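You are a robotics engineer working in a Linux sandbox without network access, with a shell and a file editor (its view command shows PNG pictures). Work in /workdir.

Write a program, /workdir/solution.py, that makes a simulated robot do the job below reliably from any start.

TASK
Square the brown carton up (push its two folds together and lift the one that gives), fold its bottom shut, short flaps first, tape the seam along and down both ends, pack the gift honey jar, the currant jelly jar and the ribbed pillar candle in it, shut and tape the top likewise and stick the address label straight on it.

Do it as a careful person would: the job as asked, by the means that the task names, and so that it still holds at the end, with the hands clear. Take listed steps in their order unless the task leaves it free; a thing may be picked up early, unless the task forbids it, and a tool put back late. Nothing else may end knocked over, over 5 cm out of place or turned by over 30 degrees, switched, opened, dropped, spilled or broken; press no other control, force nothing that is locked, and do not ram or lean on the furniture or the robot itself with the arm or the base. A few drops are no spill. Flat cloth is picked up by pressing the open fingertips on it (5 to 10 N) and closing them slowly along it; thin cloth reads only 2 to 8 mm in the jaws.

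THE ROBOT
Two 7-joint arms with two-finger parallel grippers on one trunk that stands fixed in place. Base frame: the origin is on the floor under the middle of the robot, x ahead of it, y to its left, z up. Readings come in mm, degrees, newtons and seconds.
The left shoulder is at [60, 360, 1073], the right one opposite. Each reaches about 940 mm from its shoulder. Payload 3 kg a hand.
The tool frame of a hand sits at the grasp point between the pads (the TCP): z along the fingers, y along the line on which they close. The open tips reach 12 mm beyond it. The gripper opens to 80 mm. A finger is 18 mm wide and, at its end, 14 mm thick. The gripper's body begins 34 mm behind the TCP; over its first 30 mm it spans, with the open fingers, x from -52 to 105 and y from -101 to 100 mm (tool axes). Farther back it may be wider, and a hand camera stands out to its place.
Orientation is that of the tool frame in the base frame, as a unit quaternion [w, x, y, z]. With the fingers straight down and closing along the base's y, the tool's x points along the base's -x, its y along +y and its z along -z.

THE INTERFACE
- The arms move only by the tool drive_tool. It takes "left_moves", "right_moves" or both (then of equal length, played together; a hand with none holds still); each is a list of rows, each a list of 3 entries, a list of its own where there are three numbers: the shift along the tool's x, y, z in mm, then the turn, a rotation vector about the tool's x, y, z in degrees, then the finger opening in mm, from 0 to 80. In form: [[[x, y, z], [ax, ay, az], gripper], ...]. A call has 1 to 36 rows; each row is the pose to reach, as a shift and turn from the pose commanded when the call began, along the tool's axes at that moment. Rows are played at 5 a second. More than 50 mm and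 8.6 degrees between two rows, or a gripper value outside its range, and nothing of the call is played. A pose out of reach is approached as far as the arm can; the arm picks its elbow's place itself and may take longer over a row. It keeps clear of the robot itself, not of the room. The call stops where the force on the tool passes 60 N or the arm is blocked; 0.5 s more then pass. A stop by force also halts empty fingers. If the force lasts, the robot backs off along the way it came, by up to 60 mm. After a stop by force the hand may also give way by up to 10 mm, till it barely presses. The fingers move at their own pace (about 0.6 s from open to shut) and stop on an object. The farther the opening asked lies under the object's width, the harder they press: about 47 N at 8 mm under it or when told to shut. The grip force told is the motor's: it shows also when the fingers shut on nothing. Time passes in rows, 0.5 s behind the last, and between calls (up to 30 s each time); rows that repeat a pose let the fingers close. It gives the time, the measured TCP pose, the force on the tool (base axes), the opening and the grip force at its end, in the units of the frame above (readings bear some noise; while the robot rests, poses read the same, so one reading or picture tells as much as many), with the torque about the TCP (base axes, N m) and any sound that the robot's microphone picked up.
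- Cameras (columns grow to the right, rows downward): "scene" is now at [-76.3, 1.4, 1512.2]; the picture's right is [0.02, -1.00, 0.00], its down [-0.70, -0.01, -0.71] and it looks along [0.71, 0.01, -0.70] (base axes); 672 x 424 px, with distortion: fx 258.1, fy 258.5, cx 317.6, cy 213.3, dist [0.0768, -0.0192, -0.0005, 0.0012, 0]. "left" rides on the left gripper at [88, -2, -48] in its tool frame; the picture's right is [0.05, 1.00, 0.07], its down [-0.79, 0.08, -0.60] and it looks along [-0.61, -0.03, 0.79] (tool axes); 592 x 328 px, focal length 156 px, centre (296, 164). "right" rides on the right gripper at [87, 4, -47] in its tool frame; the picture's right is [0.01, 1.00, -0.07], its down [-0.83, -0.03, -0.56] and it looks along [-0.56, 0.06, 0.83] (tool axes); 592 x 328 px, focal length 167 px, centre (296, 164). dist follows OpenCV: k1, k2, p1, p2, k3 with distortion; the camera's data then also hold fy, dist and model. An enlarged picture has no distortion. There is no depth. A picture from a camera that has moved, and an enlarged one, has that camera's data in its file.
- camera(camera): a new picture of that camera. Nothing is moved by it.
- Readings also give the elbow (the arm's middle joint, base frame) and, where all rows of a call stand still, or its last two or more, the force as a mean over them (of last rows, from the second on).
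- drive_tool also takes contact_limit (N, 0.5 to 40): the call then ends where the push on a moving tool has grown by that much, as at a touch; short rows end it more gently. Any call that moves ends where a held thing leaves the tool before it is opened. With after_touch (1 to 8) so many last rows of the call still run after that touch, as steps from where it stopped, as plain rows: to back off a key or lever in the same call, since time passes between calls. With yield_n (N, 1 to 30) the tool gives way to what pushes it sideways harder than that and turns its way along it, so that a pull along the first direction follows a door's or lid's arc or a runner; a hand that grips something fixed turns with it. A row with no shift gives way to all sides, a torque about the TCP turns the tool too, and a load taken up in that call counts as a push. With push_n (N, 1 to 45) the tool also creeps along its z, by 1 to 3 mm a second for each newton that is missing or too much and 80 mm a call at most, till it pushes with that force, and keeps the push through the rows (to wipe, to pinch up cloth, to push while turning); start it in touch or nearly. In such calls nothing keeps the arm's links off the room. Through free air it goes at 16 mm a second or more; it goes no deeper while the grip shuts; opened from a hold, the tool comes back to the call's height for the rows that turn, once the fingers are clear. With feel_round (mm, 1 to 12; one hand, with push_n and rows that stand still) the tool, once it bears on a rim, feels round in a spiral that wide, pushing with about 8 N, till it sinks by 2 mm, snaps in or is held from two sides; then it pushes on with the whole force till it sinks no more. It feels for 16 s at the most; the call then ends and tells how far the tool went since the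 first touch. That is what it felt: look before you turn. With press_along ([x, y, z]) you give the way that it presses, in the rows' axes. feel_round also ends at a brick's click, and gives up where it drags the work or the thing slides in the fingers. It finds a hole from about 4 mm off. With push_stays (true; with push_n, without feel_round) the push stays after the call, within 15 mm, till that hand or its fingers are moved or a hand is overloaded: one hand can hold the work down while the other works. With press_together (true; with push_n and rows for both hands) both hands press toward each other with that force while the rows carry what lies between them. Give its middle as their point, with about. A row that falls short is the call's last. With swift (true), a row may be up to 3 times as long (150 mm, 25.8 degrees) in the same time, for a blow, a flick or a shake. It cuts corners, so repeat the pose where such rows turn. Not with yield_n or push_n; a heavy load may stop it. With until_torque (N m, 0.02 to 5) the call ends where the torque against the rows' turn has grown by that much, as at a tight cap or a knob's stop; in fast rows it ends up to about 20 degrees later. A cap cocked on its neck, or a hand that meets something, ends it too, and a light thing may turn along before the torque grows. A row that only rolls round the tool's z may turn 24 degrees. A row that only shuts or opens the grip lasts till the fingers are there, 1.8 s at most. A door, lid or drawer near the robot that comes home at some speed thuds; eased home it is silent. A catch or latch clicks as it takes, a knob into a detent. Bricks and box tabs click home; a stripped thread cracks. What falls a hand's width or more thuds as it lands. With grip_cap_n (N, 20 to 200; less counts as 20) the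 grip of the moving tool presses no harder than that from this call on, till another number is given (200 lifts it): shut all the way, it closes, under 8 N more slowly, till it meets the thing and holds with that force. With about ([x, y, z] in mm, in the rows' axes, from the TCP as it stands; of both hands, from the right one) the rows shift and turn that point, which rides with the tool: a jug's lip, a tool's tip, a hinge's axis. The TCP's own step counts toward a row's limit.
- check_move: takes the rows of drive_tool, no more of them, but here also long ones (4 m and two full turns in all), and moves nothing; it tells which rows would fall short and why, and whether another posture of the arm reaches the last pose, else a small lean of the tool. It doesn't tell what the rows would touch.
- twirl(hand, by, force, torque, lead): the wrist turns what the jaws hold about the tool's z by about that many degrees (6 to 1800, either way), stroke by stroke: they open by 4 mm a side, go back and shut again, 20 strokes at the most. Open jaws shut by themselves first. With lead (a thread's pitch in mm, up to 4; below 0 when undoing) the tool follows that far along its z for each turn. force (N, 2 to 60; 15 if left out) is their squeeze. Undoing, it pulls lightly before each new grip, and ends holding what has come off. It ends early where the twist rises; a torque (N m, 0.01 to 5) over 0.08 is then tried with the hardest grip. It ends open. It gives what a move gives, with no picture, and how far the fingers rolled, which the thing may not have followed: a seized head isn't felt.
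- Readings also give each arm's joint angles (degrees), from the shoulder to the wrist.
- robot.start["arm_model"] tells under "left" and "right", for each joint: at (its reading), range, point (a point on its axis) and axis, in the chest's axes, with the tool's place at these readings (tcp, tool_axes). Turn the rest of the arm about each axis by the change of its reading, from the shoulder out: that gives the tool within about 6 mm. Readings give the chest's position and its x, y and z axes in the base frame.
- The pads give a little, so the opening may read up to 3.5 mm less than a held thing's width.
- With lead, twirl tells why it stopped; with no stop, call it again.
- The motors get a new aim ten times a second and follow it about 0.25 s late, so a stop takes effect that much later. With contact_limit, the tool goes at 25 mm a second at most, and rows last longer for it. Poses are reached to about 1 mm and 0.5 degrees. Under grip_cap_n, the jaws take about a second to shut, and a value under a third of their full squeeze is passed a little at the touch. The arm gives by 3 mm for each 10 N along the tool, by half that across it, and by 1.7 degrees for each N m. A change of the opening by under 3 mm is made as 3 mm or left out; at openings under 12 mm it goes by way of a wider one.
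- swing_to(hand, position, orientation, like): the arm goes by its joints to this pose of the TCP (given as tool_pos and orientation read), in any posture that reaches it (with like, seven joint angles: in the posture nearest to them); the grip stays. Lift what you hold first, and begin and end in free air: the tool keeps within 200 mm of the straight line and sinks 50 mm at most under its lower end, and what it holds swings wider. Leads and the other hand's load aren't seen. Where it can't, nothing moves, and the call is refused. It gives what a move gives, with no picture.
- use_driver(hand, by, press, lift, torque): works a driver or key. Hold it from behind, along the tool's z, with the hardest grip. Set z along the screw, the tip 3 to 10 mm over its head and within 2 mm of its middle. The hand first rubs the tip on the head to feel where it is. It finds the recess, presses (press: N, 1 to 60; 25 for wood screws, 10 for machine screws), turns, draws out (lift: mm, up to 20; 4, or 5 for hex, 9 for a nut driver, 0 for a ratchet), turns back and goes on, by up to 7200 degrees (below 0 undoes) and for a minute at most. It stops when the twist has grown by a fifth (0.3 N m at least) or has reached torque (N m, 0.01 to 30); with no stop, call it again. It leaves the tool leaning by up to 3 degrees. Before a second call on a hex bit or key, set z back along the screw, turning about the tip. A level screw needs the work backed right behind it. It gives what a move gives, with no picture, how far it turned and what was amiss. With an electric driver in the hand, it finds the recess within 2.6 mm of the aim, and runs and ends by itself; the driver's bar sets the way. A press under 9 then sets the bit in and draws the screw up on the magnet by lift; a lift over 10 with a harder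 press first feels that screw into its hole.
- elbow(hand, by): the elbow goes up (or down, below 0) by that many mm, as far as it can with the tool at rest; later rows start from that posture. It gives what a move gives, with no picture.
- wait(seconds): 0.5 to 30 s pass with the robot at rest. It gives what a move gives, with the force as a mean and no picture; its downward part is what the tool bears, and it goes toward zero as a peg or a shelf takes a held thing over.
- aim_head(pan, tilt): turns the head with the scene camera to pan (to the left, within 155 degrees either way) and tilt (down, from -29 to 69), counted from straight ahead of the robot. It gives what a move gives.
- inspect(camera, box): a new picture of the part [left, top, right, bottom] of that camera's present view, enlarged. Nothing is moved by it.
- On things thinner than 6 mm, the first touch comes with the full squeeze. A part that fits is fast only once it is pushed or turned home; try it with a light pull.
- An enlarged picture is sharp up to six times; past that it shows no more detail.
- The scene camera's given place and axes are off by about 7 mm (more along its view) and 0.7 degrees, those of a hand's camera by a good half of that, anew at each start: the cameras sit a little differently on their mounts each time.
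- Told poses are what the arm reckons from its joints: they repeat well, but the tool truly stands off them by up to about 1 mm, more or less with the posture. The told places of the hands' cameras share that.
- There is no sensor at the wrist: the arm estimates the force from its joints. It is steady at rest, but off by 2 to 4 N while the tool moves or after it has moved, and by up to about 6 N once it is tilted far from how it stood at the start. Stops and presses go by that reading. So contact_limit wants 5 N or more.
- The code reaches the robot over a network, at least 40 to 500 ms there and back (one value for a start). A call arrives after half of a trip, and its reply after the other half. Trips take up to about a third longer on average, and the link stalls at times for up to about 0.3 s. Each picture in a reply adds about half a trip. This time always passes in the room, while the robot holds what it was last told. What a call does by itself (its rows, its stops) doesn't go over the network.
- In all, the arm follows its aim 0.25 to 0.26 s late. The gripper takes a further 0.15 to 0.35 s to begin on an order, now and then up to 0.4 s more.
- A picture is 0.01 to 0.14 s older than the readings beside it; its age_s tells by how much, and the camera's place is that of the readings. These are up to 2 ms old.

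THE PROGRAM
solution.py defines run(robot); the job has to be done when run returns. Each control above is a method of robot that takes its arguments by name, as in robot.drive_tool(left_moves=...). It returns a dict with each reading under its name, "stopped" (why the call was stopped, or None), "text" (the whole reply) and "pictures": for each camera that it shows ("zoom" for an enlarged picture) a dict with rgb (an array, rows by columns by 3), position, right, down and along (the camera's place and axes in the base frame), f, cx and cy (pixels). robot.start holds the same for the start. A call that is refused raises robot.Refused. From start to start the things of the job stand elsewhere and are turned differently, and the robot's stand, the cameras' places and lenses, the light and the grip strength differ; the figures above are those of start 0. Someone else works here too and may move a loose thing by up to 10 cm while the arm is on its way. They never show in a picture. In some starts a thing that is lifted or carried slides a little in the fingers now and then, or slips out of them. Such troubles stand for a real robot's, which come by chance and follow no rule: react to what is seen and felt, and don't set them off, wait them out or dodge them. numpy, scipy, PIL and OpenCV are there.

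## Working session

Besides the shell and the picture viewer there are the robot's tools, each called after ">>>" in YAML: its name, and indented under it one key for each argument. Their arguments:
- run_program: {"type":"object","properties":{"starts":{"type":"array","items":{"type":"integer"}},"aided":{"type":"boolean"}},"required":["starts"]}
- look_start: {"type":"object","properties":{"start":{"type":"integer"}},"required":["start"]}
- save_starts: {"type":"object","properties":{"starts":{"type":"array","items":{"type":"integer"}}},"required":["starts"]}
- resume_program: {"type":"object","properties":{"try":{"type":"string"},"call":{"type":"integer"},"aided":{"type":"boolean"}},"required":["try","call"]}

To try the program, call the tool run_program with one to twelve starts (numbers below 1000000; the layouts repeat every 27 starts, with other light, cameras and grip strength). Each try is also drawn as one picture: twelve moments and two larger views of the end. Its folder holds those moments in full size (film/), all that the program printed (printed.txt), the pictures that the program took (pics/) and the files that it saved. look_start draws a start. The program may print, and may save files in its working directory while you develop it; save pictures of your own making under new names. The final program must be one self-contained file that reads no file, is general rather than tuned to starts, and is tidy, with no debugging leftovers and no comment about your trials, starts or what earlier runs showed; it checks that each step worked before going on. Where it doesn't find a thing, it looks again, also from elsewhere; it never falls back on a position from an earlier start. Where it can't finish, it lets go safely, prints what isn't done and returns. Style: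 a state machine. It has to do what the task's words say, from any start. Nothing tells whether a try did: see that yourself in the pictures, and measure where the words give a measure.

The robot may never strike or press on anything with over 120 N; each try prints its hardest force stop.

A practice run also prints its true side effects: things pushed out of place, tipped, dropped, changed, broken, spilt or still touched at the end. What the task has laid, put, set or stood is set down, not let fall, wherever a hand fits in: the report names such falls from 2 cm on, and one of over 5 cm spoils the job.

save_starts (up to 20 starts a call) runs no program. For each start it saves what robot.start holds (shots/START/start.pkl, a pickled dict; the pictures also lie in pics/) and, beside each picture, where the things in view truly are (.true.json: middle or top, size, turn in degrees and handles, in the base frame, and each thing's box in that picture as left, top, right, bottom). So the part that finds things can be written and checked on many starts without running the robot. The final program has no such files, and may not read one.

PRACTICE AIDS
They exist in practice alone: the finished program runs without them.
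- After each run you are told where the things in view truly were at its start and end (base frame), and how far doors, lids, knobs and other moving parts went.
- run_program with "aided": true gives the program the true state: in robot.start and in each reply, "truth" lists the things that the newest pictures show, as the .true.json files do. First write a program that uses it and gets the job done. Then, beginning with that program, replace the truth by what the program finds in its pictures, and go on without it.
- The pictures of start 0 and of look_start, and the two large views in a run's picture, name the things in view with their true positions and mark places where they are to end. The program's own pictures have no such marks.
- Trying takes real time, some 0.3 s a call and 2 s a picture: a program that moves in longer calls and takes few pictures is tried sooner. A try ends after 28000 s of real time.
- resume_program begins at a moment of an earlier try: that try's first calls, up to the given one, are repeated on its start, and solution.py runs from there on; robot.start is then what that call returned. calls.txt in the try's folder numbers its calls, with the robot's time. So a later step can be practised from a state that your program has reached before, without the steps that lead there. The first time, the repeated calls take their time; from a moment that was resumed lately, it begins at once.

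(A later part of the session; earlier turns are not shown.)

>>> run_program:
  starts: [608045,318207]

```text
start 608045: the program ran to its end; ended at 1432 s after 637 calls; force stops 0; side effects: none; picture: runs/150_start608045/film.png
truly, at the start (base frame, mm): gift honey jar middle [814.0, 135.0, 783.0], turned 177.0 degrees; brown carton inside top [729.0, -196.0, 831.0], turned -103.0 degrees; currant jelly jar middle [656.0, 23.0, 783.0], turned 64.0 degrees; ribbed pillar candle middle [703.0, 75.0, 778.0], turned -101.0 degrees; address label middle [830.0, 26.0, 823.0], turned -85.0 degrees; brown carton back bottom flap middle [648.0, -341.0, 759.0], turned to 0.0 degrees (shut 90.0, open 0.0); brown carton right bottom flap middle [645.0, -371.0, 752.0], turned to -0.0 degrees (shut 90.0, open 0.0); brown carton front bottom flap middle [684.0, -185.0, 750.0], turned to 0.0 degrees (shut 90.0, open 0.0); brown carton back wall middle [735.0, -361.0, 759.0], turned to 178.0 degrees (shut 90.0, open 0.0); brown carton left bottom flap middle [694.0, -157.0, 756.0], turned to 0.0 degrees (shut 90.0, open 0.0); parcel string ball middle [796.0, 332.0, 778.0], turned -116.0 degrees; brown carton left wall middle [777.0, -176.0, 756.0], turned to 2.0 degrees (shut 90.0, open 0.0); label feeder middle [856.0, 28.0, 785.0], turned -85.0 degrees; brown carton back top flap middle [822.0, -381.0, 759.0], turned to 0.0 degrees (shut 90.0, open 0.0)
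truly, at the end (base frame, mm): brown carton middle [722.0, -83.0, 798.0], turned -29.0 degrees; gift honey jar middle [639.0, -139.0, 790.0], turned 177.0 degrees; brown carton inside top [682.0, -154.0, 756.0], turned -29.0 degrees; currant jelly jar middle [722.0, -186.0, 790.0], turned 69.0 degrees; ribbed pillar candle middle [702.0, -121.0, 781.0], turned -16.0 degrees; address label middle [696.0, -119.0, 848.0], turned -119.0 degrees
truly, parts that move: brown carton back bottom flap turns from 90 (shut) to 0 (open) degrees: 0 at the start, -4.5 to 90.3 on the way, 90 at the end; brown carton right bottom flap turns from 90 (shut) to 0 (open) degrees: -0 at the start, -0 to 118.5 on the way, 89.7 at the end; brown carton front bottom flap turns from 90 (shut) to 0 (open) degrees: 0 at the start, -131.8 to 90.3 on the way, 90 at the end; brown carton back wall turns from 90 (shut) to 0 (open) degrees: 178 at the start, 45 to 178 on the way, 91.9 at the end; brown carton left bottom flap turns from 90 (shut) to 0 (open) degrees: 0 at the start, -0.2 to 116 on the way, 89.7 at the end; brown carton left wall turns from 90 (shut) to 0 (open) degrees: 2 at the start, 2 to 135 on the way, 88.1 at the end; brown carton back top flap turns from 90 (shut) to 0 (open) degrees: 0 at the start, -132.5 to 90.3 on the way, 90.1 at the end; brown carton front top flap turns from 90 (shut) to 0 (open) degrees: 0 at the start, -98.3 to 90.3 on the way, 90.2 at the end
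Trouble in pack: the pillar candle is not in the jaws
The parcel is ready.

start 318207: the program ran to its end; ended at 1268 s after 606 calls; force stops 0; side effects: none; picture: runs/150_start318207/film.png
truly, at the start (base frame, mm): brown carton middle [629.0, -263.0, 749.0], turned -63.0 degrees; gift honey jar middle [785.0, 79.0, 782.0], turned -113.0 degrees; brown carton inside top [591.0, -281.0, 831.0], turned -63.0 degrees; currant jelly jar middle [586.0, -28.0, 782.0], turned 139.0 degrees; ribbed pillar candle middle [683.0, 98.0, 777.0], turned 156.0 degrees; address label middle [793.0, -45.0, 822.0], turned -93.0 degrees; brown carton back bottom flap middle [621.0, -445.0, 759.0], turned to 0.0 degrees (shut 90.0, open 0.0); brown carton front bottom flap middle [549.0, -302.0, 749.0], turned to 0.0 degrees (shut 90.0, open 0.0); brown carton back wall middle [700.0, -406.0, 759.0], turned to 178.0 degrees (shut 90.0, open 0.0); brown carton left bottom flap middle [539.0, -274.0, 756.0], turned to 0.0 degrees (shut 90.0, open 0.0); brown carton left wall middle [615.0, -236.0, 756.0], turned to 2.0 degrees (shut 90.0, open 0.0); brown carton back top flap middle [780.0, -366.0, 759.0], turned to 0.0 degrees (shut 90.0, open 0.0); parcel string ball middle [728.0, 262.0, 777.0], turned -65.0 degrees; brown carton front top flap middle [708.0, -223.0, 749.0], turned to 0.0 degrees (shut 90.0, open 0.0); brown carton left top flap middle [691.0, -198.0, 756.0], turned to 0.0 degrees (shut 90.0, open 0.0); label feeder middle [819.0, -46.0, 785.0], turned -93.0 degrees
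truly, at the end (base frame, mm): brown carton middle [689.0, -143.0, 797.0], turned -30.0 degrees; gift honey jar middle [609.0, -202.0, 789.0], turned 157.0 degrees; brown carton inside top [648.0, -214.0, 755.0], turned -30.0 degrees; currant jelly jar middle [691.0, -247.0, 789.0], turned 138.0 degrees; ribbed pillar candle middle [671.0, -182.0, 781.0], turned 156.0 degrees; address label middle [665.0, -181.0, 847.0], turned -120.0 degrees
truly, parts that move: brown carton back bottom flap turns from 90 (shut) to 0 (open) degrees: 0 at the start, -6.5 to 90.3 on the way, 90 at the end; brown carton front bottom flap turns from 90 (shut) to 0 (open) degrees: 0 at the start, -135.7 to 90.3 on the way, 90 at the end; brown carton back wall turns from 90 (shut) to 0 (open) degrees: 178 at the start, 45 to 178 on the way, 92 at the end; brown carton left bottom flap turns from 90 (shut) to 0 (open) degrees: 0 at the start, -0.7 to 114.2 on the way, 89.7 at the end; brown carton left wall turns from 90 (shut) to 0 (open) degrees: 2 at the start, 2 to 135 on the way, 88 at the end; brown carton back top flap turns from 90 (shut) to 0 (open) degrees: 0 at the start, -131.3 to 90.3 on the way, 90.1 at the end; brown carton front top flap turns from 90 (shut) to 0 (open) degrees: 0 at the start, -99.1 to 90.3 on the way, 90.2 at the end; brown carton left top flap turns from 90 (shut) to 0 (open) degrees: 0 at the start, -42.7 to 101 on the way, 89.9 at the end
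The parcel is ready.
```

>>> run_program:
  starts: [904512,55871,672390,481766,237945,860133,149082,593618,726451,38294,815729,951340]

```text
start 904512: the program ran to its end; ended at 1617 s after 620 calls; force stops 0; side effects: none; picture: runs/151_start904512/film.png
truly, at the start (base frame, mm): brown carton middle [629.0, -263.0, 749.0], turned -63.0 degrees; gift honey jar middle [785.0, 79.0, 782.0], turned -113.0 degrees; brown carton inside top [591.0, -282.0, 831.0], turned -63.0 degrees; currant jelly jar middle [586.0, -29.0, 782.0], turned 139.0 degrees; ribbed pillar candle middle [683.0, 97.0, 777.0], turned 156.0 degrees; address label middle [793.0, -45.0, 822.0], turned -93.0 degrees; brown carton left bottom flap middle [539.0, -274.0, 756.0], turned to 0.0 degrees (shut 90.0, open 0.0); brown carton front bottom flap middle [549.0, -302.0, 749.0], turned to 0.0 degrees (shut 90.0, open 0.0); parcel string ball middle [728.0, 262.0, 777.0], turned -65.0 degrees; brown carton left wall middle [615.0, -236.0, 756.0], turned to 2.0 degrees (shut 90.0, open 0.0); brown carton back bottom flap middle [621.0, -446.0, 759.0], turned to 0.0 degrees (shut 90.0, open 0.0); brown carton back wall middle [700.0, -406.0, 759.0], turned to 178.0 degrees (shut 90.0, open 0.0); brown carton left top flap middle [691.0, -198.0, 756.0], turned to 0.0 degrees (shut 90.0, open 0.0); label feeder middle [819.0, -47.0, 785.0], turned -93.0 degrees; brown carton front top flap middle [708.0, -223.0, 749.0], turned to 0.0 degrees (shut 90.0, open 0.0); brown carton back top flap middle [780.0, -366.0, 759.0], turned to 0.0 degrees (shut 90.0, open 0.0)
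truly, at the end (base frame, mm): brown carton middle [695.0, -144.0, 797.0], turned -30.0 degrees; gift honey jar middle [610.0, -196.0, 789.0], turned -75.0 degrees; brown carton inside top [655.0, -215.0, 755.0], turned -30.0 degrees; currant jelly jar middle [694.0, -248.0, 789.0], turned 134.0 degrees; ribbed pillar candle middle [676.0, -183.0, 781.0], turned -165.0 degrees; address label middle [673.0, -182.0, 847.0], turned -119.0 degrees
truly, parts that move: brown carton left bottom flap turns from 90 (shut) to 0 (open) degrees: 0 at the start, -0.5 to 113.2 on the way, 89.7 at the end; brown carton front bottom flap turns from 90 (shut) to 0 (open) degrees: 0 at the start, -135.5 to 90.3 on the way, 90 at the end; brown carton left wall turns from 90 (shut) to 0 (open) degrees: 2 at the start, 2 to 135 on the way, 88.2 at the end; brown carton back bottom flap turns from 90 (shut) to 0 (open) degrees: 0 at the start, -5.2 to 90.3 on the way, 90 at the end; brown carton back wall turns from 90 (shut) to 0 (open) degrees: 178 at the start, 45 to 178 on the way, 91.8 at the end; brown carton left top flap turns from 90 (shut) to 0 (open) degrees: 0 at the start, -36.3 to 101 on the way, 89.8 at the end; brown carton front top flap turns from 90 (shut) to 0 (open) degrees: 0 at the start, -97.2 to 90.3 on the way, 90.1 at the end; brown carton back top flap turns from 90 (shut) to 0 (open) degrees: 0 at the start, -135.5 to 90.3 on the way, 90.1 at the end
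Trouble in fetch_gun: stopped in row 5 (right hand): the held thing left the tool; the commanded pose is now the measured one
Trouble in tape: stopped in row 27 (right hand): the held thing left the tool; the commanded pose is now the measured one
The parcel is ready.

start 55871: the program ran to its end; ended at 1370 s after 664 calls; force stops 0; side effects: none; picture: runs/151_start55871/film.png
truly, at the start (base frame, mm): gift honey jar middle [812.0, 178.0, 784.0], turned 29.0 degrees; brown carton inside top [691.0, -146.0, 832.0], turned -109.0 degrees; currant jelly jar middle [626.0, 36.0, 784.0], turned -145.0 degrees; ribbed pillar candle middle [718.0, 15.0, 779.0], turned 138.0 degrees; address label middle [864.0, 39.0, 824.0], turned -96.0 degrees; brown carton back bottom flap middle [594.0, -281.0, 760.0], turned to 0.0 degrees (shut 90.0, open 0.0); brown carton right bottom flap middle [587.0, -311.0, 753.0], turned to -0.0 degrees (shut 90.0, open 0.0); brown carton back wall middle [678.0, -310.0, 760.0], turned to 178.0 degrees (shut 90.0, open 0.0); brown carton front bottom flap middle [646.0, -130.0, 750.0], turned to 0.0 degrees (shut 90.0, open 0.0); brown carton back top flap middle [761.0, -340.0, 760.0], turned to 0.0 degrees (shut 90.0, open 0.0); brown carton left bottom flap middle [660.0, -103.0, 757.0], turned to 0.0 degrees (shut 90.0, open 0.0); brown carton left wall middle [740.0, -131.0, 757.0], turned to 2.0 degrees (shut 90.0, open 0.0); brown carton front top flap middle [814.0, -189.0, 750.0], turned to 0.0 degrees (shut 90.0, open 0.0); brown carton left top flap middle [820.0, -159.0, 757.0], turned to 0.0 degrees (shut 90.0, open 0.0); parcel string ball middle [877.0, 343.0, 779.0], turned -80.0 degrees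; red tape gun middle [716.0, -592.0, 778.0], turned -4.0 degrees
truly, at the end (base frame, mm): brown carton middle [714.0, -77.0, 799.0], turned -29.0 degrees; gift honey jar middle [631.0, -133.0, 791.0], turned -63.0 degrees; brown carton inside top [674.0, -149.0, 756.0], turned -29.0 degrees; currant jelly jar middle [717.0, -181.0, 791.0], turned 34.0 degrees; ribbed pillar candle middle [693.0, -116.0, 782.0], turned 136.0 degrees; address label middle [693.0, -116.0, 849.0], turned -119.0 degrees
truly, parts that move: brown carton back bottom flap turns from 90 (shut) to 0 (open) degrees: 0 at the start, -6.2 to 90.3 on the way, 90 at the end; brown carton right bottom flap turns from 90 (shut) to 0 (open) degrees: -0 at the start, -0 to 114.1 on the way, 89.7 at the end; brown carton back wall turns from 90 (shut) to 0 (open) degrees: 178 at the start, 45 to 178 on the way, 91.7 at the end; brown carton front bottom flap turns from 90 (shut) to 0 (open) degrees: 0 at the start, -132.7 to 90.3 on the way, 90 at the end; brown carton back top flap turns from 90 (shut) to 0 (open) degrees: 0 at the start, -131.4 to 90.3 on the way, 90.1 at the end; brown carton left bottom flap turns from 90 (shut) to 0 (open) degrees: 0 at the start, -0.4 to 115.7 on the way, 89.7 at the end; brown carton left wall turns from 90 (shut) to 0 (open) degrees: 2 at the start, 2 to 135 on the way, 88.3 at the end; brown carton front top flap turns from 90 (shut) to 0 (open) degrees: 0 at the start, -100.4 to 90.3 on the way, 90.2 at the end
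The parcel is ready.

start 672390: the program ran to its end; ended at 1401 s after 657 calls; force stops 0; side effects: none; picture: runs/151_start672390/film.png
truly, at the start (base frame, mm): gift honey jar middle [807.0, 313.0, 765.0], turned -30.0 degrees; brown carton inside top [646.0, -42.0, 814.0], turned -86.0 degrees; currant jelly jar middle [709.0, 159.0, 765.0], turned -72.0 degrees; ribbed pillar candle middle [638.0, 316.0, 760.0], turned -141.0 degrees; address label middle [903.0, 125.0, 805.0], turned -94.0 degrees; brown carton back wall middle [699.0, -198.0, 741.0], turned to 178.0 degrees (shut 90.0, open 0.0); brown carton back bottom flap middle [611.0, -204.0, 741.0], turned to 0.0 degrees (shut 90.0, open 0.0); brown carton back top flap middle [788.0, -192.0, 741.0], turned to 0.0 degrees (shut 90.0, open 0.0); brown carton front bottom flap middle [599.0, -45.0, 732.0], turned to 0.0 degrees (shut 90.0, open 0.0); brown carton left wall middle [686.0, -9.0, 739.0], turned to 2.0 degrees (shut 90.0, open 0.0); brown carton left bottom flap middle [601.0, -15.0, 739.0], turned to 0.0 degrees (shut 90.0, open 0.0); brown carton front top flap middle [776.0, -32.0, 732.0], turned to 0.0 degrees (shut 90.0, open 0.0); brown carton left top flap middle [770.0, -2.0, 739.0], turned to 0.0 degrees (shut 90.0, open 0.0); red tape gun middle [791.0, -439.0, 759.0], turned 8.0 degrees
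truly, at the end (base frame, mm): brown carton middle [739.0, -79.0, 780.0], turned -30.0 degrees; gift honey jar middle [736.0, -181.0, 772.0], turned 140.0 degrees; brown carton inside top [697.0, -150.0, 738.0], turned -30.0 degrees; currant jelly jar middle [653.0, -137.0, 772.0], turned -83.0 degrees; ribbed pillar candle middle [719.0, -120.0, 764.0], turned -151.0 degrees; address label middle [711.0, -114.0, 830.0], turned -120.0 degrees
truly, parts that move: brown carton back wall turns from 90 (shut) to 0 (open) degrees: 178 at the start, 45 to 178 on the way, 91.4 at the end; brown carton back bottom flap turns from 90 (shut) to 0 (open) degrees: 0 at the start, -4.5 to 90.3 on the way, 90 at the end; brown carton back top flap turns from 90 (shut) to 0 (open) degrees: 0 at the start, -133.4 to 90.3 on the way, 90.1 at the end; brown carton front bottom flap turns from 90 (shut) to 0 (open) degrees: 0 at the start, -135.9 to 90.3 on the way, 90 at the end; brown carton left wall turns from 90 (shut) to 0 (open) degrees: 2 at the start, 2 to 135 on the way, 88.6 at the end; brown carton left bottom flap turns from 90 (shut) to 0 (open) degrees: 0 at the start, -0.7 to 114.7 on the way, 89.7 at the end; brown carton front top flap turns from 90 (shut) to 0 (open) degrees: 0 at the start, -98.4 to 90.3 on the way, 90.2 at the end; brown carton left top flap turns from 90 (shut) to 0 (open) degrees: 0 at the start, -35.6 to 101 on the way, 89.9 at the end
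Trouble in check_tape: the seam is not taped all along
The parcel is ready.

start 481766: the program ran to its end; ended at 1245 s after 544 calls; force stops 0; side effects: parcel gun on the floor; picture: runs/151_start481766/film.png
truly, at the start (base frame, mm): brown carton middle [770.0, -205.0, 750.0], turned -103.0 degrees; gift honey jar middle [814.0, 135.0, 783.0], turned 177.0 degrees; brown carton inside top [729.0, -196.0, 831.0], turned -103.0 degrees; currant jelly jar middle [656.0, 23.0, 783.0], turned 64.0 degrees; ribbed pillar candle middle [703.0, 75.0, 778.0], turned -101.0 degrees; address label middle [830.0, 26.0, 823.0], turned -85.0 degrees; brown carton back bottom flap middle [648.0, -341.0, 759.0], turned to 0.0 degrees (shut 90.0, open 0.0); brown carton right bottom flap middle [645.0, -372.0, 752.0], turned to -0.0 degrees (shut 90.0, open 0.0); brown carton front bottom flap middle [684.0, -185.0, 750.0], turned to 0.0 degrees (shut 90.0, open 0.0); parcel string ball middle [796.0, 331.0, 778.0], turned -116.0 degrees; brown carton left bottom flap middle [694.0, -157.0, 756.0], turned to 0.0 degrees (shut 90.0, open 0.0); brown carton back wall middle [735.0, -361.0, 759.0], turned to 178.0 degrees (shut 90.0, open 0.0); brown carton left wall middle [777.0, -176.0, 756.0], turned to 2.0 degrees (shut 90.0, open 0.0); label feeder middle [856.0, 28.0, 785.0], turned -85.0 degrees; brown carton back top flap middle [821.0, -381.0, 759.0], turned to 0.0 degrees (shut 90.0, open 0.0)
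truly, at the end (base frame, mm): brown carton middle [720.0, -82.0, 798.0], turned -30.0 degrees; gift honey jar middle [636.0, -136.0, 790.0], turned 176.0 degrees; brown carton inside top [679.0, -152.0, 756.0], turned -30.0 degrees; currant jelly jar middle [721.0, -183.0, 790.0], turned 67.0 degrees; ribbed pillar candle middle [702.0, -120.0, 781.0], turned -101.0 degrees; address label middle [830.0, 26.0, 823.0], turned -85.0 degrees
truly, parts that move: brown carton back bottom flap turns from 90 (shut) to 0 (open) degrees: 0 at the start, -4.3 to 90.3 on the way, 90 at the end; brown carton right bottom flap turns from 90 (shut) to 0 (open) degrees: -0 at the start, -0 to 116.2 on the way, 89.7 at the end; brown carton front bottom flap turns from 90 (shut) to 0 (open) degrees: 0 at the start, -133.8 to 90.3 on the way, 90 at the end; brown carton left bottom flap turns from 90 (shut) to 0 (open) degrees: 0 at the start, -0.5 to 117.3 on the way, 89.7 at the end; brown carton back wall turns from 90 (shut) to 0 (open) degrees: 178 at the start, 45 to 178 on the way, 91.7 at the end; brown carton left wall turns from 90 (shut) to 0 (open) degrees: 2 at the start, 2 to 135 on the way, 88.3 at the end; brown carton back top flap turns from 90 (shut) to 0 (open) degrees: 0 at the start, -133.8 to 90.3 on the way, 35.4 at the end; brown carton front top flap turns from 90 (shut) to 0 (open) degrees: 0 at the start, -100 to 90.3 on the way, 48.9 at the end
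Trouble in fetch_gun: stopped in row 6 (right hand): the held thing left the tool; the commanded pose is now the measured one
Trouble in return_gun: stopped in row 21 (right hand): the held thing left the tool; the commanded pose is now the measured one
Trouble in tip_gun: the tape gun is not to be seen
Trouble in tip_gun: the tape gun is not to be seen
Trouble in tip_gun: the tape gun is not to be seen
Not done: taping its top, labelling

start 237945: the program ran to its end; ended at 1217 s after 568 calls; force stops 0; side effects: none; picture: runs/151_start237945/film.png
truly, at the start (base frame, mm): gift honey jar middle [772.0, 226.0, 765.0], turned -15.0 degrees; brown carton inside top [673.0, -141.0, 814.0], turned -96.0 degrees; currant jelly jar middle [609.0, 273.0, 765.0], turned 168.0 degrees; ribbed pillar candle middle [601.0, 74.0, 760.0], turned 159.0 degrees; address label middle [840.0, 90.0, 806.0], turned -100.0 degrees; brown carton back bottom flap middle [610.0, -295.0, 742.0], turned to 0.0 degrees (shut 90.0, open 0.0); brown carton right bottom flap middle [611.0, -325.0, 735.0], turned to -0.0 degrees (shut 90.0, open 0.0); brown carton back wall middle [699.0, -304.0, 742.0], turned to 178.0 degrees (shut 90.0, open 0.0); brown carton front bottom flap middle [626.0, -136.0, 732.0], turned to 0.0 degrees (shut 90.0, open 0.0); brown carton left bottom flap middle [633.0, -106.0, 739.0], turned to 0.0 degrees (shut 90.0, open 0.0); parcel string ball middle [671.0, 352.0, 761.0], turned -121.0 degrees; brown carton back top flap middle [787.0, -313.0, 742.0], turned to 0.0 degrees (shut 90.0, open 0.0); brown carton left wall middle [718.0, -115.0, 739.0], turned to 2.0 degrees (shut 90.0, open 0.0); brown carton front top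 flap middle [803.0, -154.0, 732.0], turned to 0.0 degrees (shut 90.0, open 0.0); brown carton left top flap middle [802.0, -123.0, 739.0], turned to 0.0 degrees (shut 90.0, open 0.0)
truly, at the end (base frame, mm): brown carton middle [712.0, -79.0, 780.0], turned -30.0 degrees; gift honey jar middle [709.0, -179.0, 773.0], turned 158.0 degrees; brown carton inside top [670.0, -150.0, 738.0], turned -30.0 degrees; currant jelly jar middle [626.0, -136.0, 773.0], turned 157.0 degrees; ribbed pillar candle middle [690.0, -119.0, 764.0], turned 145.0 degrees; address label middle [683.0, -115.0, 830.0], turned -120.0 degrees
truly, parts that move: brown carton back bottom flap turns from 90 (shut) to 0 (open) degrees: 0 at the start, -3.5 to 90.3 on the way, 90 at the end; brown carton right bottom flap turns from 90 (shut) to 0 (open) degrees: -0 at the start, -0 to 113.4 on the way, 89.7 at the end; brown carton back wall turns from 90 (shut) to 0 (open) degrees: 178 at the start, 45 to 178 on the way, 91.3 at the end; brown carton front bottom flap turns from 90 (shut) to 0 (open) degrees: 0 at the start, -134 to 90.3 on the way, 90 at the end; brown carton left bottom flap turns from 90 (shut) to 0 (open) degrees: 0 at the start, -0.1 to 90 on the way, 89.7 at the end; brown carton back top flap turns from 90 (shut) to 0 (open) degrees: 0 at the start, -132.8 to 90.3 on the way, 90.1 at the end; brown carton left wall turns from 90 (shut) to 0 (open) degrees: 2 at the start, 2 to 135 on the way, 88.7 at the end; brown carton front top flap turns from 90 (shut) to 0 (open) degrees: 0 at the start, -100.4 to 90.3 on the way, 90.2 at the end
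Trouble in fold_short: a hand met something in its way
The parcel is ready.

start 860133: the program ran to its end; ended at 1280 s after 558 calls; force stops 0; side effects: none; picture: runs/151_start860133/film.png
truly, at the start (base frame, mm): brown carton middle [715.0, -145.0, 732.0], turned -96.0 degrees; gift honey jar middle [772.0, 226.0, 765.0], turned -15.0 degrees; brown carton inside top [673.0, -140.0, 814.0], turned -96.0 degrees; currant jelly jar middle [609.0, 273.0, 765.0], turned 168.0 degrees; ribbed pillar candle middle [601.0, 74.0, 760.0], turned 159.0 degrees; address label middle [840.0, 91.0, 806.0], turned -100.0 degrees; parcel string ball middle [671.0, 352.0, 761.0], turned -121.0 degrees; brown carton front bottom flap middle [626.0, -136.0, 732.0], turned to 0.0 degrees (shut 90.0, open 0.0); brown carton left bottom flap middle [633.0, -106.0, 739.0], turned to 0.0 degrees (shut 90.0, open 0.0); brown carton back bottom flap middle [610.0, -295.0, 742.0], turned to 0.0 degrees (shut 90.0, open 0.0); brown carton right bottom flap middle [611.0, -325.0, 735.0], turned to -0.0 degrees (shut 90.0, open 0.0); brown carton left wall middle [718.0, -115.0, 739.0], turned to 2.0 degrees (shut 90.0, open 0.0); brown carton back wall middle [699.0, -304.0, 742.0], turned to 178.0 degrees (shut 90.0, open 0.0); brown carton left top flap middle [802.0, -123.0, 739.0], turned to 0.0 degrees (shut 90.0, open 0.0)
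truly, at the end (base frame, mm): brown carton middle [715.0, -78.0, 780.0], turned -30.0 degrees; gift honey jar middle [710.0, -179.0, 773.0], turned 156.0 degrees; brown carton inside top [674.0, -149.0, 738.0], turned -30.0 degrees; currant jelly jar middle [632.0, -137.0, 773.0], turned 158.0 degrees; ribbed pillar candle middle [695.0, -117.0, 764.0], turned 150.0 degrees; address label middle [689.0, -114.0, 831.0], turned -120.0 degrees
truly, parts that move: brown carton front bottom flap turns from 90 (shut) to 0 (open) degrees: 0 at the start, -135.3 to 90.3 on the way, 90 at the end; brown carton left bottom flap turns from 90 (shut) to 0 (open) degrees: 0 at the start, -0.7 to 112.8 on the way, 89.7 at the end; brown carton back bottom flap turns from 90 (shut) to 0 (open) degrees: 0 at the start, -4.5 to 90.3 on the way, 90 at the end; brown carton right bottom flap turns from 90 (shut) to 0 (open) degrees: -0 at the start, -0 to 113.2 on the way, 89.7 at the end; brown carton left wall turns from 90 (shut) to 0 (open) degrees: 2 at the start, 2 to 135 on the way, 88.2 at the end; brown carton back wall turns from 90 (shut) to 0 (open) degrees: 178 at the start, 45 to 178 on the way, 91.8 at the end; brown carton left top flap turns from 90 (shut) to 0 (open) degrees: 0 at the start, -32.8 to 101 on the way, 89.9 at the end; brown carton front top flap turns from 90 (shut) to 0 (open) degrees: 0 at the start, -96.7 to 90.3 on the way, 90.2 at the end
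The parcel is ready.

start 149082: the program ran to its end; ended at 1181 s after 565 calls; force stops 0; side effects: none; picture: runs/151_start149082/film.png
truly, at the start (base frame, mm): brown carton middle [647.0, -114.0, 738.0], turned -91.0 degrees; gift honey jar middle [637.0, 263.0, 771.0], turned 73.0 degrees; brown carton inside top [605.0, -113.0, 820.0], turned -91.0 degrees; currant jelly jar middle [774.0, 178.0, 771.0], turned 115.0 degrees; ribbed pillar candle middle [675.0, 74.0, 766.0], turned 143.0 degrees; address label middle [853.0, 103.0, 811.0], turned -93.0 degrees; brown carton back bottom flap middle [556.0, -272.0, 748.0], turned to 0.0 degrees (shut 90.0, open 0.0); brown carton right bottom flap middle [559.0, -303.0, 741.0], turned to -0.0 degrees (shut 90.0, open 0.0); brown carton back wall middle [644.0, -274.0, 748.0], turned to 178.0 degrees (shut 90.0, open 0.0); brown carton front bottom flap middle [558.0, -113.0, 738.0], turned to 0.0 degrees (shut 90.0, open 0.0); brown carton left bottom flap middle [563.0, -82.0, 745.0], turned to 0.0 degrees (shut 90.0, open 0.0); brown carton left wall middle [648.0, -84.0, 745.0], turned to 2.0 degrees (shut 90.0, open 0.0); brown carton back top flap middle [733.0, -276.0, 748.0], turned to 0.0 degrees (shut 90.0, open 0.0); brown carton front top flap middle [736.0, -116.0, 738.0], turned to 0.0 degrees (shut 90.0, open 0.0); brown carton left top flap middle [733.0, -86.0, 745.0], turned to 0.0 degrees (shut 90.0, open 0.0); parcel string ball middle [806.0, 387.0, 766.0], turned -64.0 degrees
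truly, at the end (base frame, mm): brown carton middle [711.0, -81.0, 786.0], turned -29.0 degrees; gift honey jar middle [710.0, -181.0, 778.0], turned -108.0 degrees; brown carton inside top [671.0, -152.0, 744.0], turned -29.0 degrees; currant jelly jar middle [630.0, -139.0, 778.0], turned 114.0 degrees; ribbed pillar candle middle [693.0, -120.0, 770.0], turned 143.0 degrees; address label middle [685.0, -116.0, 836.0], turned -120.0 degrees
truly, parts that move: brown carton back bottom flap turns from 90 (shut) to 0 (open) degrees: 0 at the start, -4.8 to 90.3 on the way, 90 at the end; brown carton right bottom flap turns from 90 (shut) to 0 (open) degrees: -0 at the start, -0 to 114.4 on the way, 89.7 at the end; brown carton back wall turns from 90 (shut) to 0 (open) degrees: 178 at the start, 45 to 178 on the way, 91.9 at the end; brown carton front bottom flap turns from 90 (shut) to 0 (open) degrees: 0 at the start, -135.2 to 90.3 on the way, 90 at the end; brown carton left bottom flap turns from 90 (shut) to 0 (open) degrees: 0 at the start, -0.2 to 113.4 on the way, 89.7 at the end; brown carton left wall turns from 90 (shut) to 0 (open) degrees: 2 at the start, 2 to 135 on the way, 88.1 at the end; brown carton back top flap turns from 90 (shut) to 0 (open) degrees: 0 at the start, -133.1 to 90.3 on the way, 90.1 at the end; brown carton front top flap turns from 90 (shut) to 0 (open) degrees: 0 at the start, -98 to 90.3 on the way, 90.2 at the end
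The parcel is ready.

start 593618: the program ran to its end; ended at 1266 s after 599 calls; force stops 0; side effects: none; picture: runs/151_start593618/film.png
truly, at the start (base frame, mm): gift honey jar middle [698.0, 276.0, 773.0], turned -157.0 degrees; brown carton inside top [727.0, -155.0, 821.0], turned -102.0 degrees; currant jelly jar middle [675.0, 73.0, 773.0], turned 143.0 degrees; ribbed pillar candle middle [858.0, 214.0, 768.0], turned -48.0 degrees; address label middle [864.0, 42.0, 813.0], turned -89.0 degrees; brown carton back bottom flap middle [647.0, -301.0, 749.0], turned to 0.0 degrees (shut 90.0, open 0.0); brown carton right bottom flap middle [644.0, -332.0, 742.0], turned to -0.0 degrees (shut 90.0, open 0.0); brown carton back wall middle [734.0, -320.0, 749.0], turned to 178.0 degrees (shut 90.0, open 0.0); brown carton front bottom flap middle [681.0, -145.0, 740.0], turned to 0.0 degrees (shut 90.0, open 0.0); brown carton left bottom flap middle [692.0, -117.0, 746.0], turned to 0.0 degrees (shut 90.0, open 0.0); parcel string ball middle [747.0, 353.0, 768.0], turned -125.0 degrees; brown carton back top flap middle [821.0, -339.0, 749.0], turned to 0.0 degrees (shut 90.0, open 0.0); brown carton left wall middle [775.0, -135.0, 746.0], turned to 2.0 degrees (shut 90.0, open 0.0); red tape gun middle [731.0, -587.0, 767.0], turned 41.0 degrees; brown carton front top flap middle [855.0, -183.0, 740.0], turned to 0.0 degrees (shut 90.0, open 0.0); brown carton left top flap middle [858.0, -153.0, 746.0], turned to 0.0 degrees (shut 90.0, open 0.0)
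truly, at the end (base frame, mm): brown carton middle [710.0, -81.0, 788.0], turned -30.0 degrees; gift honey jar middle [625.0, -138.0, 780.0], turned -162.0 degrees; brown carton inside top [669.0, -152.0, 746.0], turned -30.0 degrees; currant jelly jar middle [710.0, -183.0, 780.0], turned 139.0 degrees; ribbed pillar candle middle [690.0, -118.0, 771.0], turned 129.0 degrees; address label middle [687.0, -120.0, 838.0], turned -119.0 degrees
truly, parts that move: brown carton back bottom flap turns from 90 (shut) to 0 (open) degrees: 0 at the start, -4.5 to 90.3 on the way, 90 at the end; brown carton right bottom flap turns from 90 (shut) to 0 (open) degrees: -0 at the start, -0 to 116.2 on the way, 89.7 at the end; brown carton back wall turns from 90 (shut) to 0 (open) degrees: 178 at the start, 45 to 178 on the way, 91.6 at the end; brown carton front bottom flap turns from 90 (shut) to 0 (open) degrees: 0 at the start, -133.7 to 90.3 on the way, 90 at the end; brown carton left bottom flap turns from 90 (shut) to 0 (open) degrees: 0 at the start, -0.6 to 115.6 on the way, 89.7 at the end; brown carton back top flap turns from 90 (shut) to 0 (open) degrees: 0 at the start, -134.8 to 90.3 on the way, 90.1 at the end; brown carton left wall turns from 90 (shut) to 0 (open) degrees: 2 at the start, 2 to 135 on the way, 88.4 at the end; brown carton front top flap turns from 90 (shut) to 0 (open) degrees: 0 at the start, -96.9 to 90.3 on the way, 90.2 at the end
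Trouble in take_label: the label has stayed on its feeder
The parcel is ready.

start 726451: the program ran to its end; ended at 1416 s after 657 calls; force stops 0; side effects: none; picture: runs/151_start726451/film.png
truly, at the start (base frame, mm): gift honey jar middle [879.0, 52.0, 783.0], turned -95.0 degrees; brown carton inside top [694.0, -212.0, 832.0], turned -116.0 degrees; currant jelly jar middle [790.0, 117.0, 783.0], turned 24.0 degrees; ribbed pillar candle middle [643.0, 31.0, 778.0], turned 88.0 degrees; address label middle [853.0, -47.0, 823.0], turned -97.0 degrees; brown carton back bottom flap middle [582.0, -335.0, 759.0], turned to 0.0 degrees (shut 90.0, open 0.0); brown carton right bottom flap middle [572.0, -364.0, 753.0], turned to -0.0 degrees (shut 90.0, open 0.0); brown carton front bottom flap middle [652.0, -192.0, 750.0], turned to 0.0 degrees (shut 90.0, open 0.0); brown carton left bottom flap middle [669.0, -166.0, 757.0], turned to 0.0 degrees (shut 90.0, open 0.0); brown carton back wall middle [661.0, -374.0, 759.0], turned to 178.0 degrees (shut 90.0, open 0.0); brown carton left wall middle [745.0, -204.0, 757.0], turned to 2.0 degrees (shut 90.0, open 0.0); parcel string ball middle [777.0, 263.0, 778.0], turned -141.0 degrees; brown carton back top flap middle [741.0, -414.0, 759.0], turned to 0.0 degrees (shut 90.0, open 0.0); brown carton left top flap middle [822.0, -241.0, 757.0], turned to 0.0 degrees (shut 90.0, open 0.0)
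truly, at the end (base frame, mm): brown carton middle [692.0, -116.0, 798.0], turned -31.0 degrees; gift honey jar middle [610.0, -173.0, 790.0], turned 175.0 degrees; brown carton inside top [650.0, -186.0, 756.0], turned -31.0 degrees; currant jelly jar middle [688.0, -214.0, 790.0], turned -159.0 degrees; ribbed pillar candle middle [671.0, -155.0, 782.0], turned 87.0 degrees; address label middle [664.0, -150.0, 848.0], turned -121.0 degrees
truly, parts that move: brown carton back bottom flap turns from 90 (shut) to 0 (open) degrees: 0 at the start, -4.9 to 90.3 on the way, 90 at the end; brown carton right bottom flap turns from 90 (shut) to 0 (open) degrees: -0 at the start, -0 to 113.9 on the way, 89.7 at the end; brown carton front bottom flap turns from 90 (shut) to 0 (open) degrees: 0 at the start, -134.1 to 90.3 on the way, 90 at the end; brown carton left bottom flap turns from 90 (shut) to 0 (open) degrees: 0 at the start, -0.3 to 113.5 on the way, 89.7 at the end; brown carton back wall turns from 90 (shut) to 0 (open) degrees: 178 at the start, 45 to 178 on the way, 91.8 at the end; brown carton left wall turns from 90 (shut) to 0 (open) degrees: 2 at the start, 2 to 135 on the way, 88.2 at the end; brown carton back top flap turns from 90 (shut) to 0 (open) degrees: 0 at the start, -133.7 to 90.3 on the way, 90.1 at the end; brown carton left top flap turns from 90 (shut) to 0 (open) degrees: 0 at the start, -40.6 to 101 on the way, 89.9 at the end
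The parcel is ready.

start 38294: the program ran to its end; ended at 1613 s after 669 calls; force stops 0; side effects: none; picture: runs/151_start38294/film.png
truly, at the start (base frame, mm): brown carton middle [730.0, -159.0, 750.0], turned -109.0 degrees; gift honey jar middle [812.0, 178.0, 784.0], turned 29.0 degrees; brown carton inside top [691.0, -146.0, 832.0], turned -109.0 degrees; currant jelly jar middle [626.0, 36.0, 784.0], turned -145.0 degrees; ribbed pillar candle middle [718.0, 15.0, 779.0], turned 138.0 degrees; address label middle [864.0, 39.0, 824.0], turned -96.0 degrees; brown carton back bottom flap middle [594.0, -281.0, 760.0], turned to 0.0 degrees (shut 90.0, open 0.0); brown carton right bottom flap middle [587.0, -311.0, 753.0], turned to -0.0 degrees (shut 90.0, open 0.0); brown carton back wall middle [678.0, -310.0, 760.0], turned to 178.0 degrees (shut 90.0, open 0.0); brown carton front bottom flap middle [646.0, -130.0, 750.0], turned to 0.0 degrees (shut 90.0, open 0.0); brown carton left bottom flap middle [660.0, -103.0, 757.0], turned to 0.0 degrees (shut 90.0, open 0.0); parcel string ball middle [877.0, 343.0, 779.0], turned -80.0 degrees; brown carton back top flap middle [761.0, -340.0, 760.0], turned to 0.0 degrees (shut 90.0, open 0.0); label feeder middle [889.0, 37.0, 786.0], turned -96.0 degrees; brown carton left wall middle [740.0, -131.0, 757.0], turned to 2.0 degrees (shut 90.0, open 0.0); brown carton front top flap middle [814.0, -189.0, 750.0], turned to 0.0 degrees (shut 90.0, open 0.0)
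truly, at the end (base frame, mm): brown carton middle [728.0, -76.0, 799.0], turned -28.0 degrees; gift honey jar middle [648.0, -123.0, 791.0], turned 65.0 degrees; brown carton inside top [690.0, -148.0, 756.0], turned -28.0 degrees; currant jelly jar middle [730.0, -178.0, 791.0], turned 28.0 degrees; ribbed pillar candle middle [709.0, -116.0, 782.0], turned 137.0 degrees; address label middle [701.0, -111.0, 849.0], turned -118.0 degrees
truly, parts that move: brown carton back bottom flap turns from 90 (shut) to 0 (open) degrees: 0 at the start, -3.6 to 90.3 on the way, 90 at the end; brown carton right bottom flap turns from 90 (shut) to 0 (open) degrees: -0 at the start, -0 to 112.2 on the way, 89.7 at the end; brown carton back wall turns from 90 (shut) to 0 (open) degrees: 178 at the start, 45 to 178 on the way, 91.4 at the end; brown carton front bottom flap turns from 90 (shut) to 0 (open) degrees: 0 at the start, -135.1 to 90.3 on the way, 90 at the end; brown carton left bottom flap turns from 90 (shut) to 0 (open) degrees: 0 at the start, -1 to 113.7 on the way, 89.7 at the end; brown carton back top flap turns from 90 (shut) to 0 (open) degrees: 0 at the start, -136 to 90.3 on the way, 90.1 at the end; brown carton left wall turns from 90 (shut) to 0 (open) degrees: 2 at the start, 2 to 135 on the way, 88.6 at the end; brown carton front top flap turns from 90 (shut) to 0 (open) degrees: 0 at the start, -97.3 to 90.3 on the way, 90.2 at the end
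The parcel is ready.

start 815729: the program ran to its end; ended at 261 s after 147 calls; force stops 0; side effects: none; picture: runs/151_start815729/film.png
truly, at the start (base frame, mm): gift honey jar middle [814.0, 135.0, 783.0], turned 177.0 degrees; brown carton inside top [729.0, -196.0, 831.0], turned -103.0 degrees; currant jelly jar middle [656.0, 23.0, 783.0], turned 64.0 degrees; ribbed pillar candle middle [703.0, 75.0, 778.0], turned -101.0 degrees; address label middle [830.0, 26.0, 823.0], turned -85.0 degrees; parcel string ball middle [796.0, 331.0, 778.0], turned -116.0 degrees; label feeder middle [856.0, 28.0, 785.0], turned -85.0 degrees; brown carton back bottom flap middle [648.0, -341.0, 759.0], turned to 0.0 degrees (shut 90.0, open 0.0); brown carton right bottom flap middle [645.0, -372.0, 752.0], turned to -0.0 degrees (shut 90.0, open 0.0); brown carton front bottom flap middle [684.0, -185.0, 750.0], turned to 0.0 degrees (shut 90.0, open 0.0)
truly, at the end (base frame, mm): brown carton middle [771.0, -205.0, 750.0], turned -103.0 degrees; gift honey jar middle [814.0, 135.0, 783.0], turned 177.0 degrees; brown carton inside top [729.0, -196.0, 831.0], turned -103.0 degrees; currant jelly jar middle [578.0, 161.0, 783.0], turned 63.0 degrees; ribbed pillar candle middle [568.0, 255.0, 778.0], turned -101.0 degrees; address label middle [830.0, 26.0, 823.0], turned -85.0 degrees
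truly, parts that move: brown carton back bottom flap turns from 90 (shut) to 0 (open) degrees: 0 at the start, 0 to 0 on the way, 0 at the end; brown carton right bottom flap turns from 90 (shut) to 0 (open) degrees: -0 at the start, -0 to -0 on the way, -0 at the end; brown carton front bottom flap turns from 90 (shut) to 0 (open) degrees: 0 at the start, 0 to 0 on the way, 0 at the end; brown carton left bottom flap turns from 90 (shut) to 0 (open) degrees: 0 at the start, 0 to 0 on the way, 0 at the end; brown carton left wall turns from 90 (shut) to 0 (open) degrees: 2 at the start, 2 to 2 on the way, 2 at the end; brown carton back wall turns from 90 (shut) to 0 (open) degrees: 178 at the start, 178 to 178 on the way, 178 at the end; brown carton back top flap turns from 90 (shut) to 0 (open) degrees: 0 at the start, 0 to 0 on the way, 0 at the end; brown carton left top flap turns from 90 (shut) to 0 (open) degrees: 0 at the start, 0 to 0 on the way, 0 at the end
Trouble in clear_way: the jelly jar does not stand where it was set down
Trouble in clear_way: the pillar candle is not in the jaws
Trouble in clear_way: the pillar candle does not stand where it was set down
Not done: squaring the carton, taping its bottom, packing, taping its top, labelling

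start 951340: the program ran to its end; ended at 1384 s after 623 calls; force stops 0; side effects: none; picture: runs/151_start951340/film.png
truly, at the start (base frame, mm): brown carton middle [626.0, -334.0, 740.0], turned -107.0 degrees; gift honey jar middle [643.0, -137.0, 773.0], turned -84.0 degrees; brown carton inside top [586.0, -322.0, 822.0], turned -107.0 degrees; currant jelly jar middle [698.0, 76.0, 773.0], turned 51.0 degrees; ribbed pillar candle middle [610.0, 29.0, 768.0], turned 146.0 degrees; address label middle [808.0, -72.0, 814.0], turned -93.0 degrees; brown carton back bottom flap middle [496.0, -462.0, 750.0], turned to 0.0 degrees (shut 90.0, open 0.0); brown carton back wall middle [581.0, -487.0, 750.0], turned to 178.0 degrees (shut 90.0, open 0.0); brown carton front bottom flap middle [541.0, -309.0, 740.0], turned to 0.0 degrees (shut 90.0, open 0.0); brown carton left bottom flap middle [554.0, -281.0, 747.0], turned to 0.0 degrees (shut 90.0, open 0.0); brown carton left wall middle [635.0, -305.0, 747.0], turned to 2.0 degrees (shut 90.0, open 0.0); brown carton back top flap middle [666.0, -513.0, 750.0], turned to 0.0 degrees (shut 90.0, open 0.0); brown carton front top flap middle [711.0, -359.0, 740.0], turned to 0.0 degrees (shut 90.0, open 0.0); brown carton left top flap middle [716.0, -329.0, 747.0], turned to 0.0 degrees (shut 90.0, open 0.0); parcel string ball middle [829.0, 190.0, 768.0], turned -129.0 degrees; red tape gun middle [703.0, -690.0, 767.0], turned -31.0 degrees
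truly, at the end (base frame, mm): brown carton middle [697.0, -165.0, 788.0], turned -27.0 degrees; gift honey jar middle [696.0, -277.0, 780.0], turned -85.0 degrees; brown carton inside top [660.0, -238.0, 746.0], turned -27.0 degrees; currant jelly jar middle [615.0, -227.0, 780.0], turned 52.0 degrees; ribbed pillar candle middle [678.0, -204.0, 772.0], turned 145.0 degrees; address label middle [674.0, -202.0, 838.0], turned -117.0 degrees
truly, parts that move: brown carton back bottom flap turns from 90 (shut) to 0 (open) degrees: 0 at the start, -3.1 to 90.3 on the way, 90 at the end; brown carton back wall turns from 90 (shut) to 0 (open) degrees: 178 at the start, 45 to 178 on the way, 91.1 at the end; brown carton front bottom flap turns from 90 (shut) to 0 (open) degrees: 0 at the start, -135.6 to 90.3 on the way, 90 at the end; brown carton left bottom flap turns from 90 (shut) to 0 (open) degrees: 0 at the start, -1 to 115.4 on the way, 89.7 at the end; brown carton left wall turns from 90 (shut) to 0 (open) degrees: 2 at the start, 2 to 135 on the way, 88.9 at the end; brown carton back top flap turns from 90 (shut) to 0 (open) degrees: 0 at the start, -135.1 to 90.3 on the way, 90.1 at the end; brown carton front top flap turns from 90 (shut) to 0 (open) degrees: 0 at the start, -99.4 to 90.3 on the way, 90.2 at the end; brown carton left top flap turns from 90 (shut) to 0 (open) degrees: 0 at the start, -41.6 to 101 on the way, 89.9 at the end
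The parcel is ready.
```

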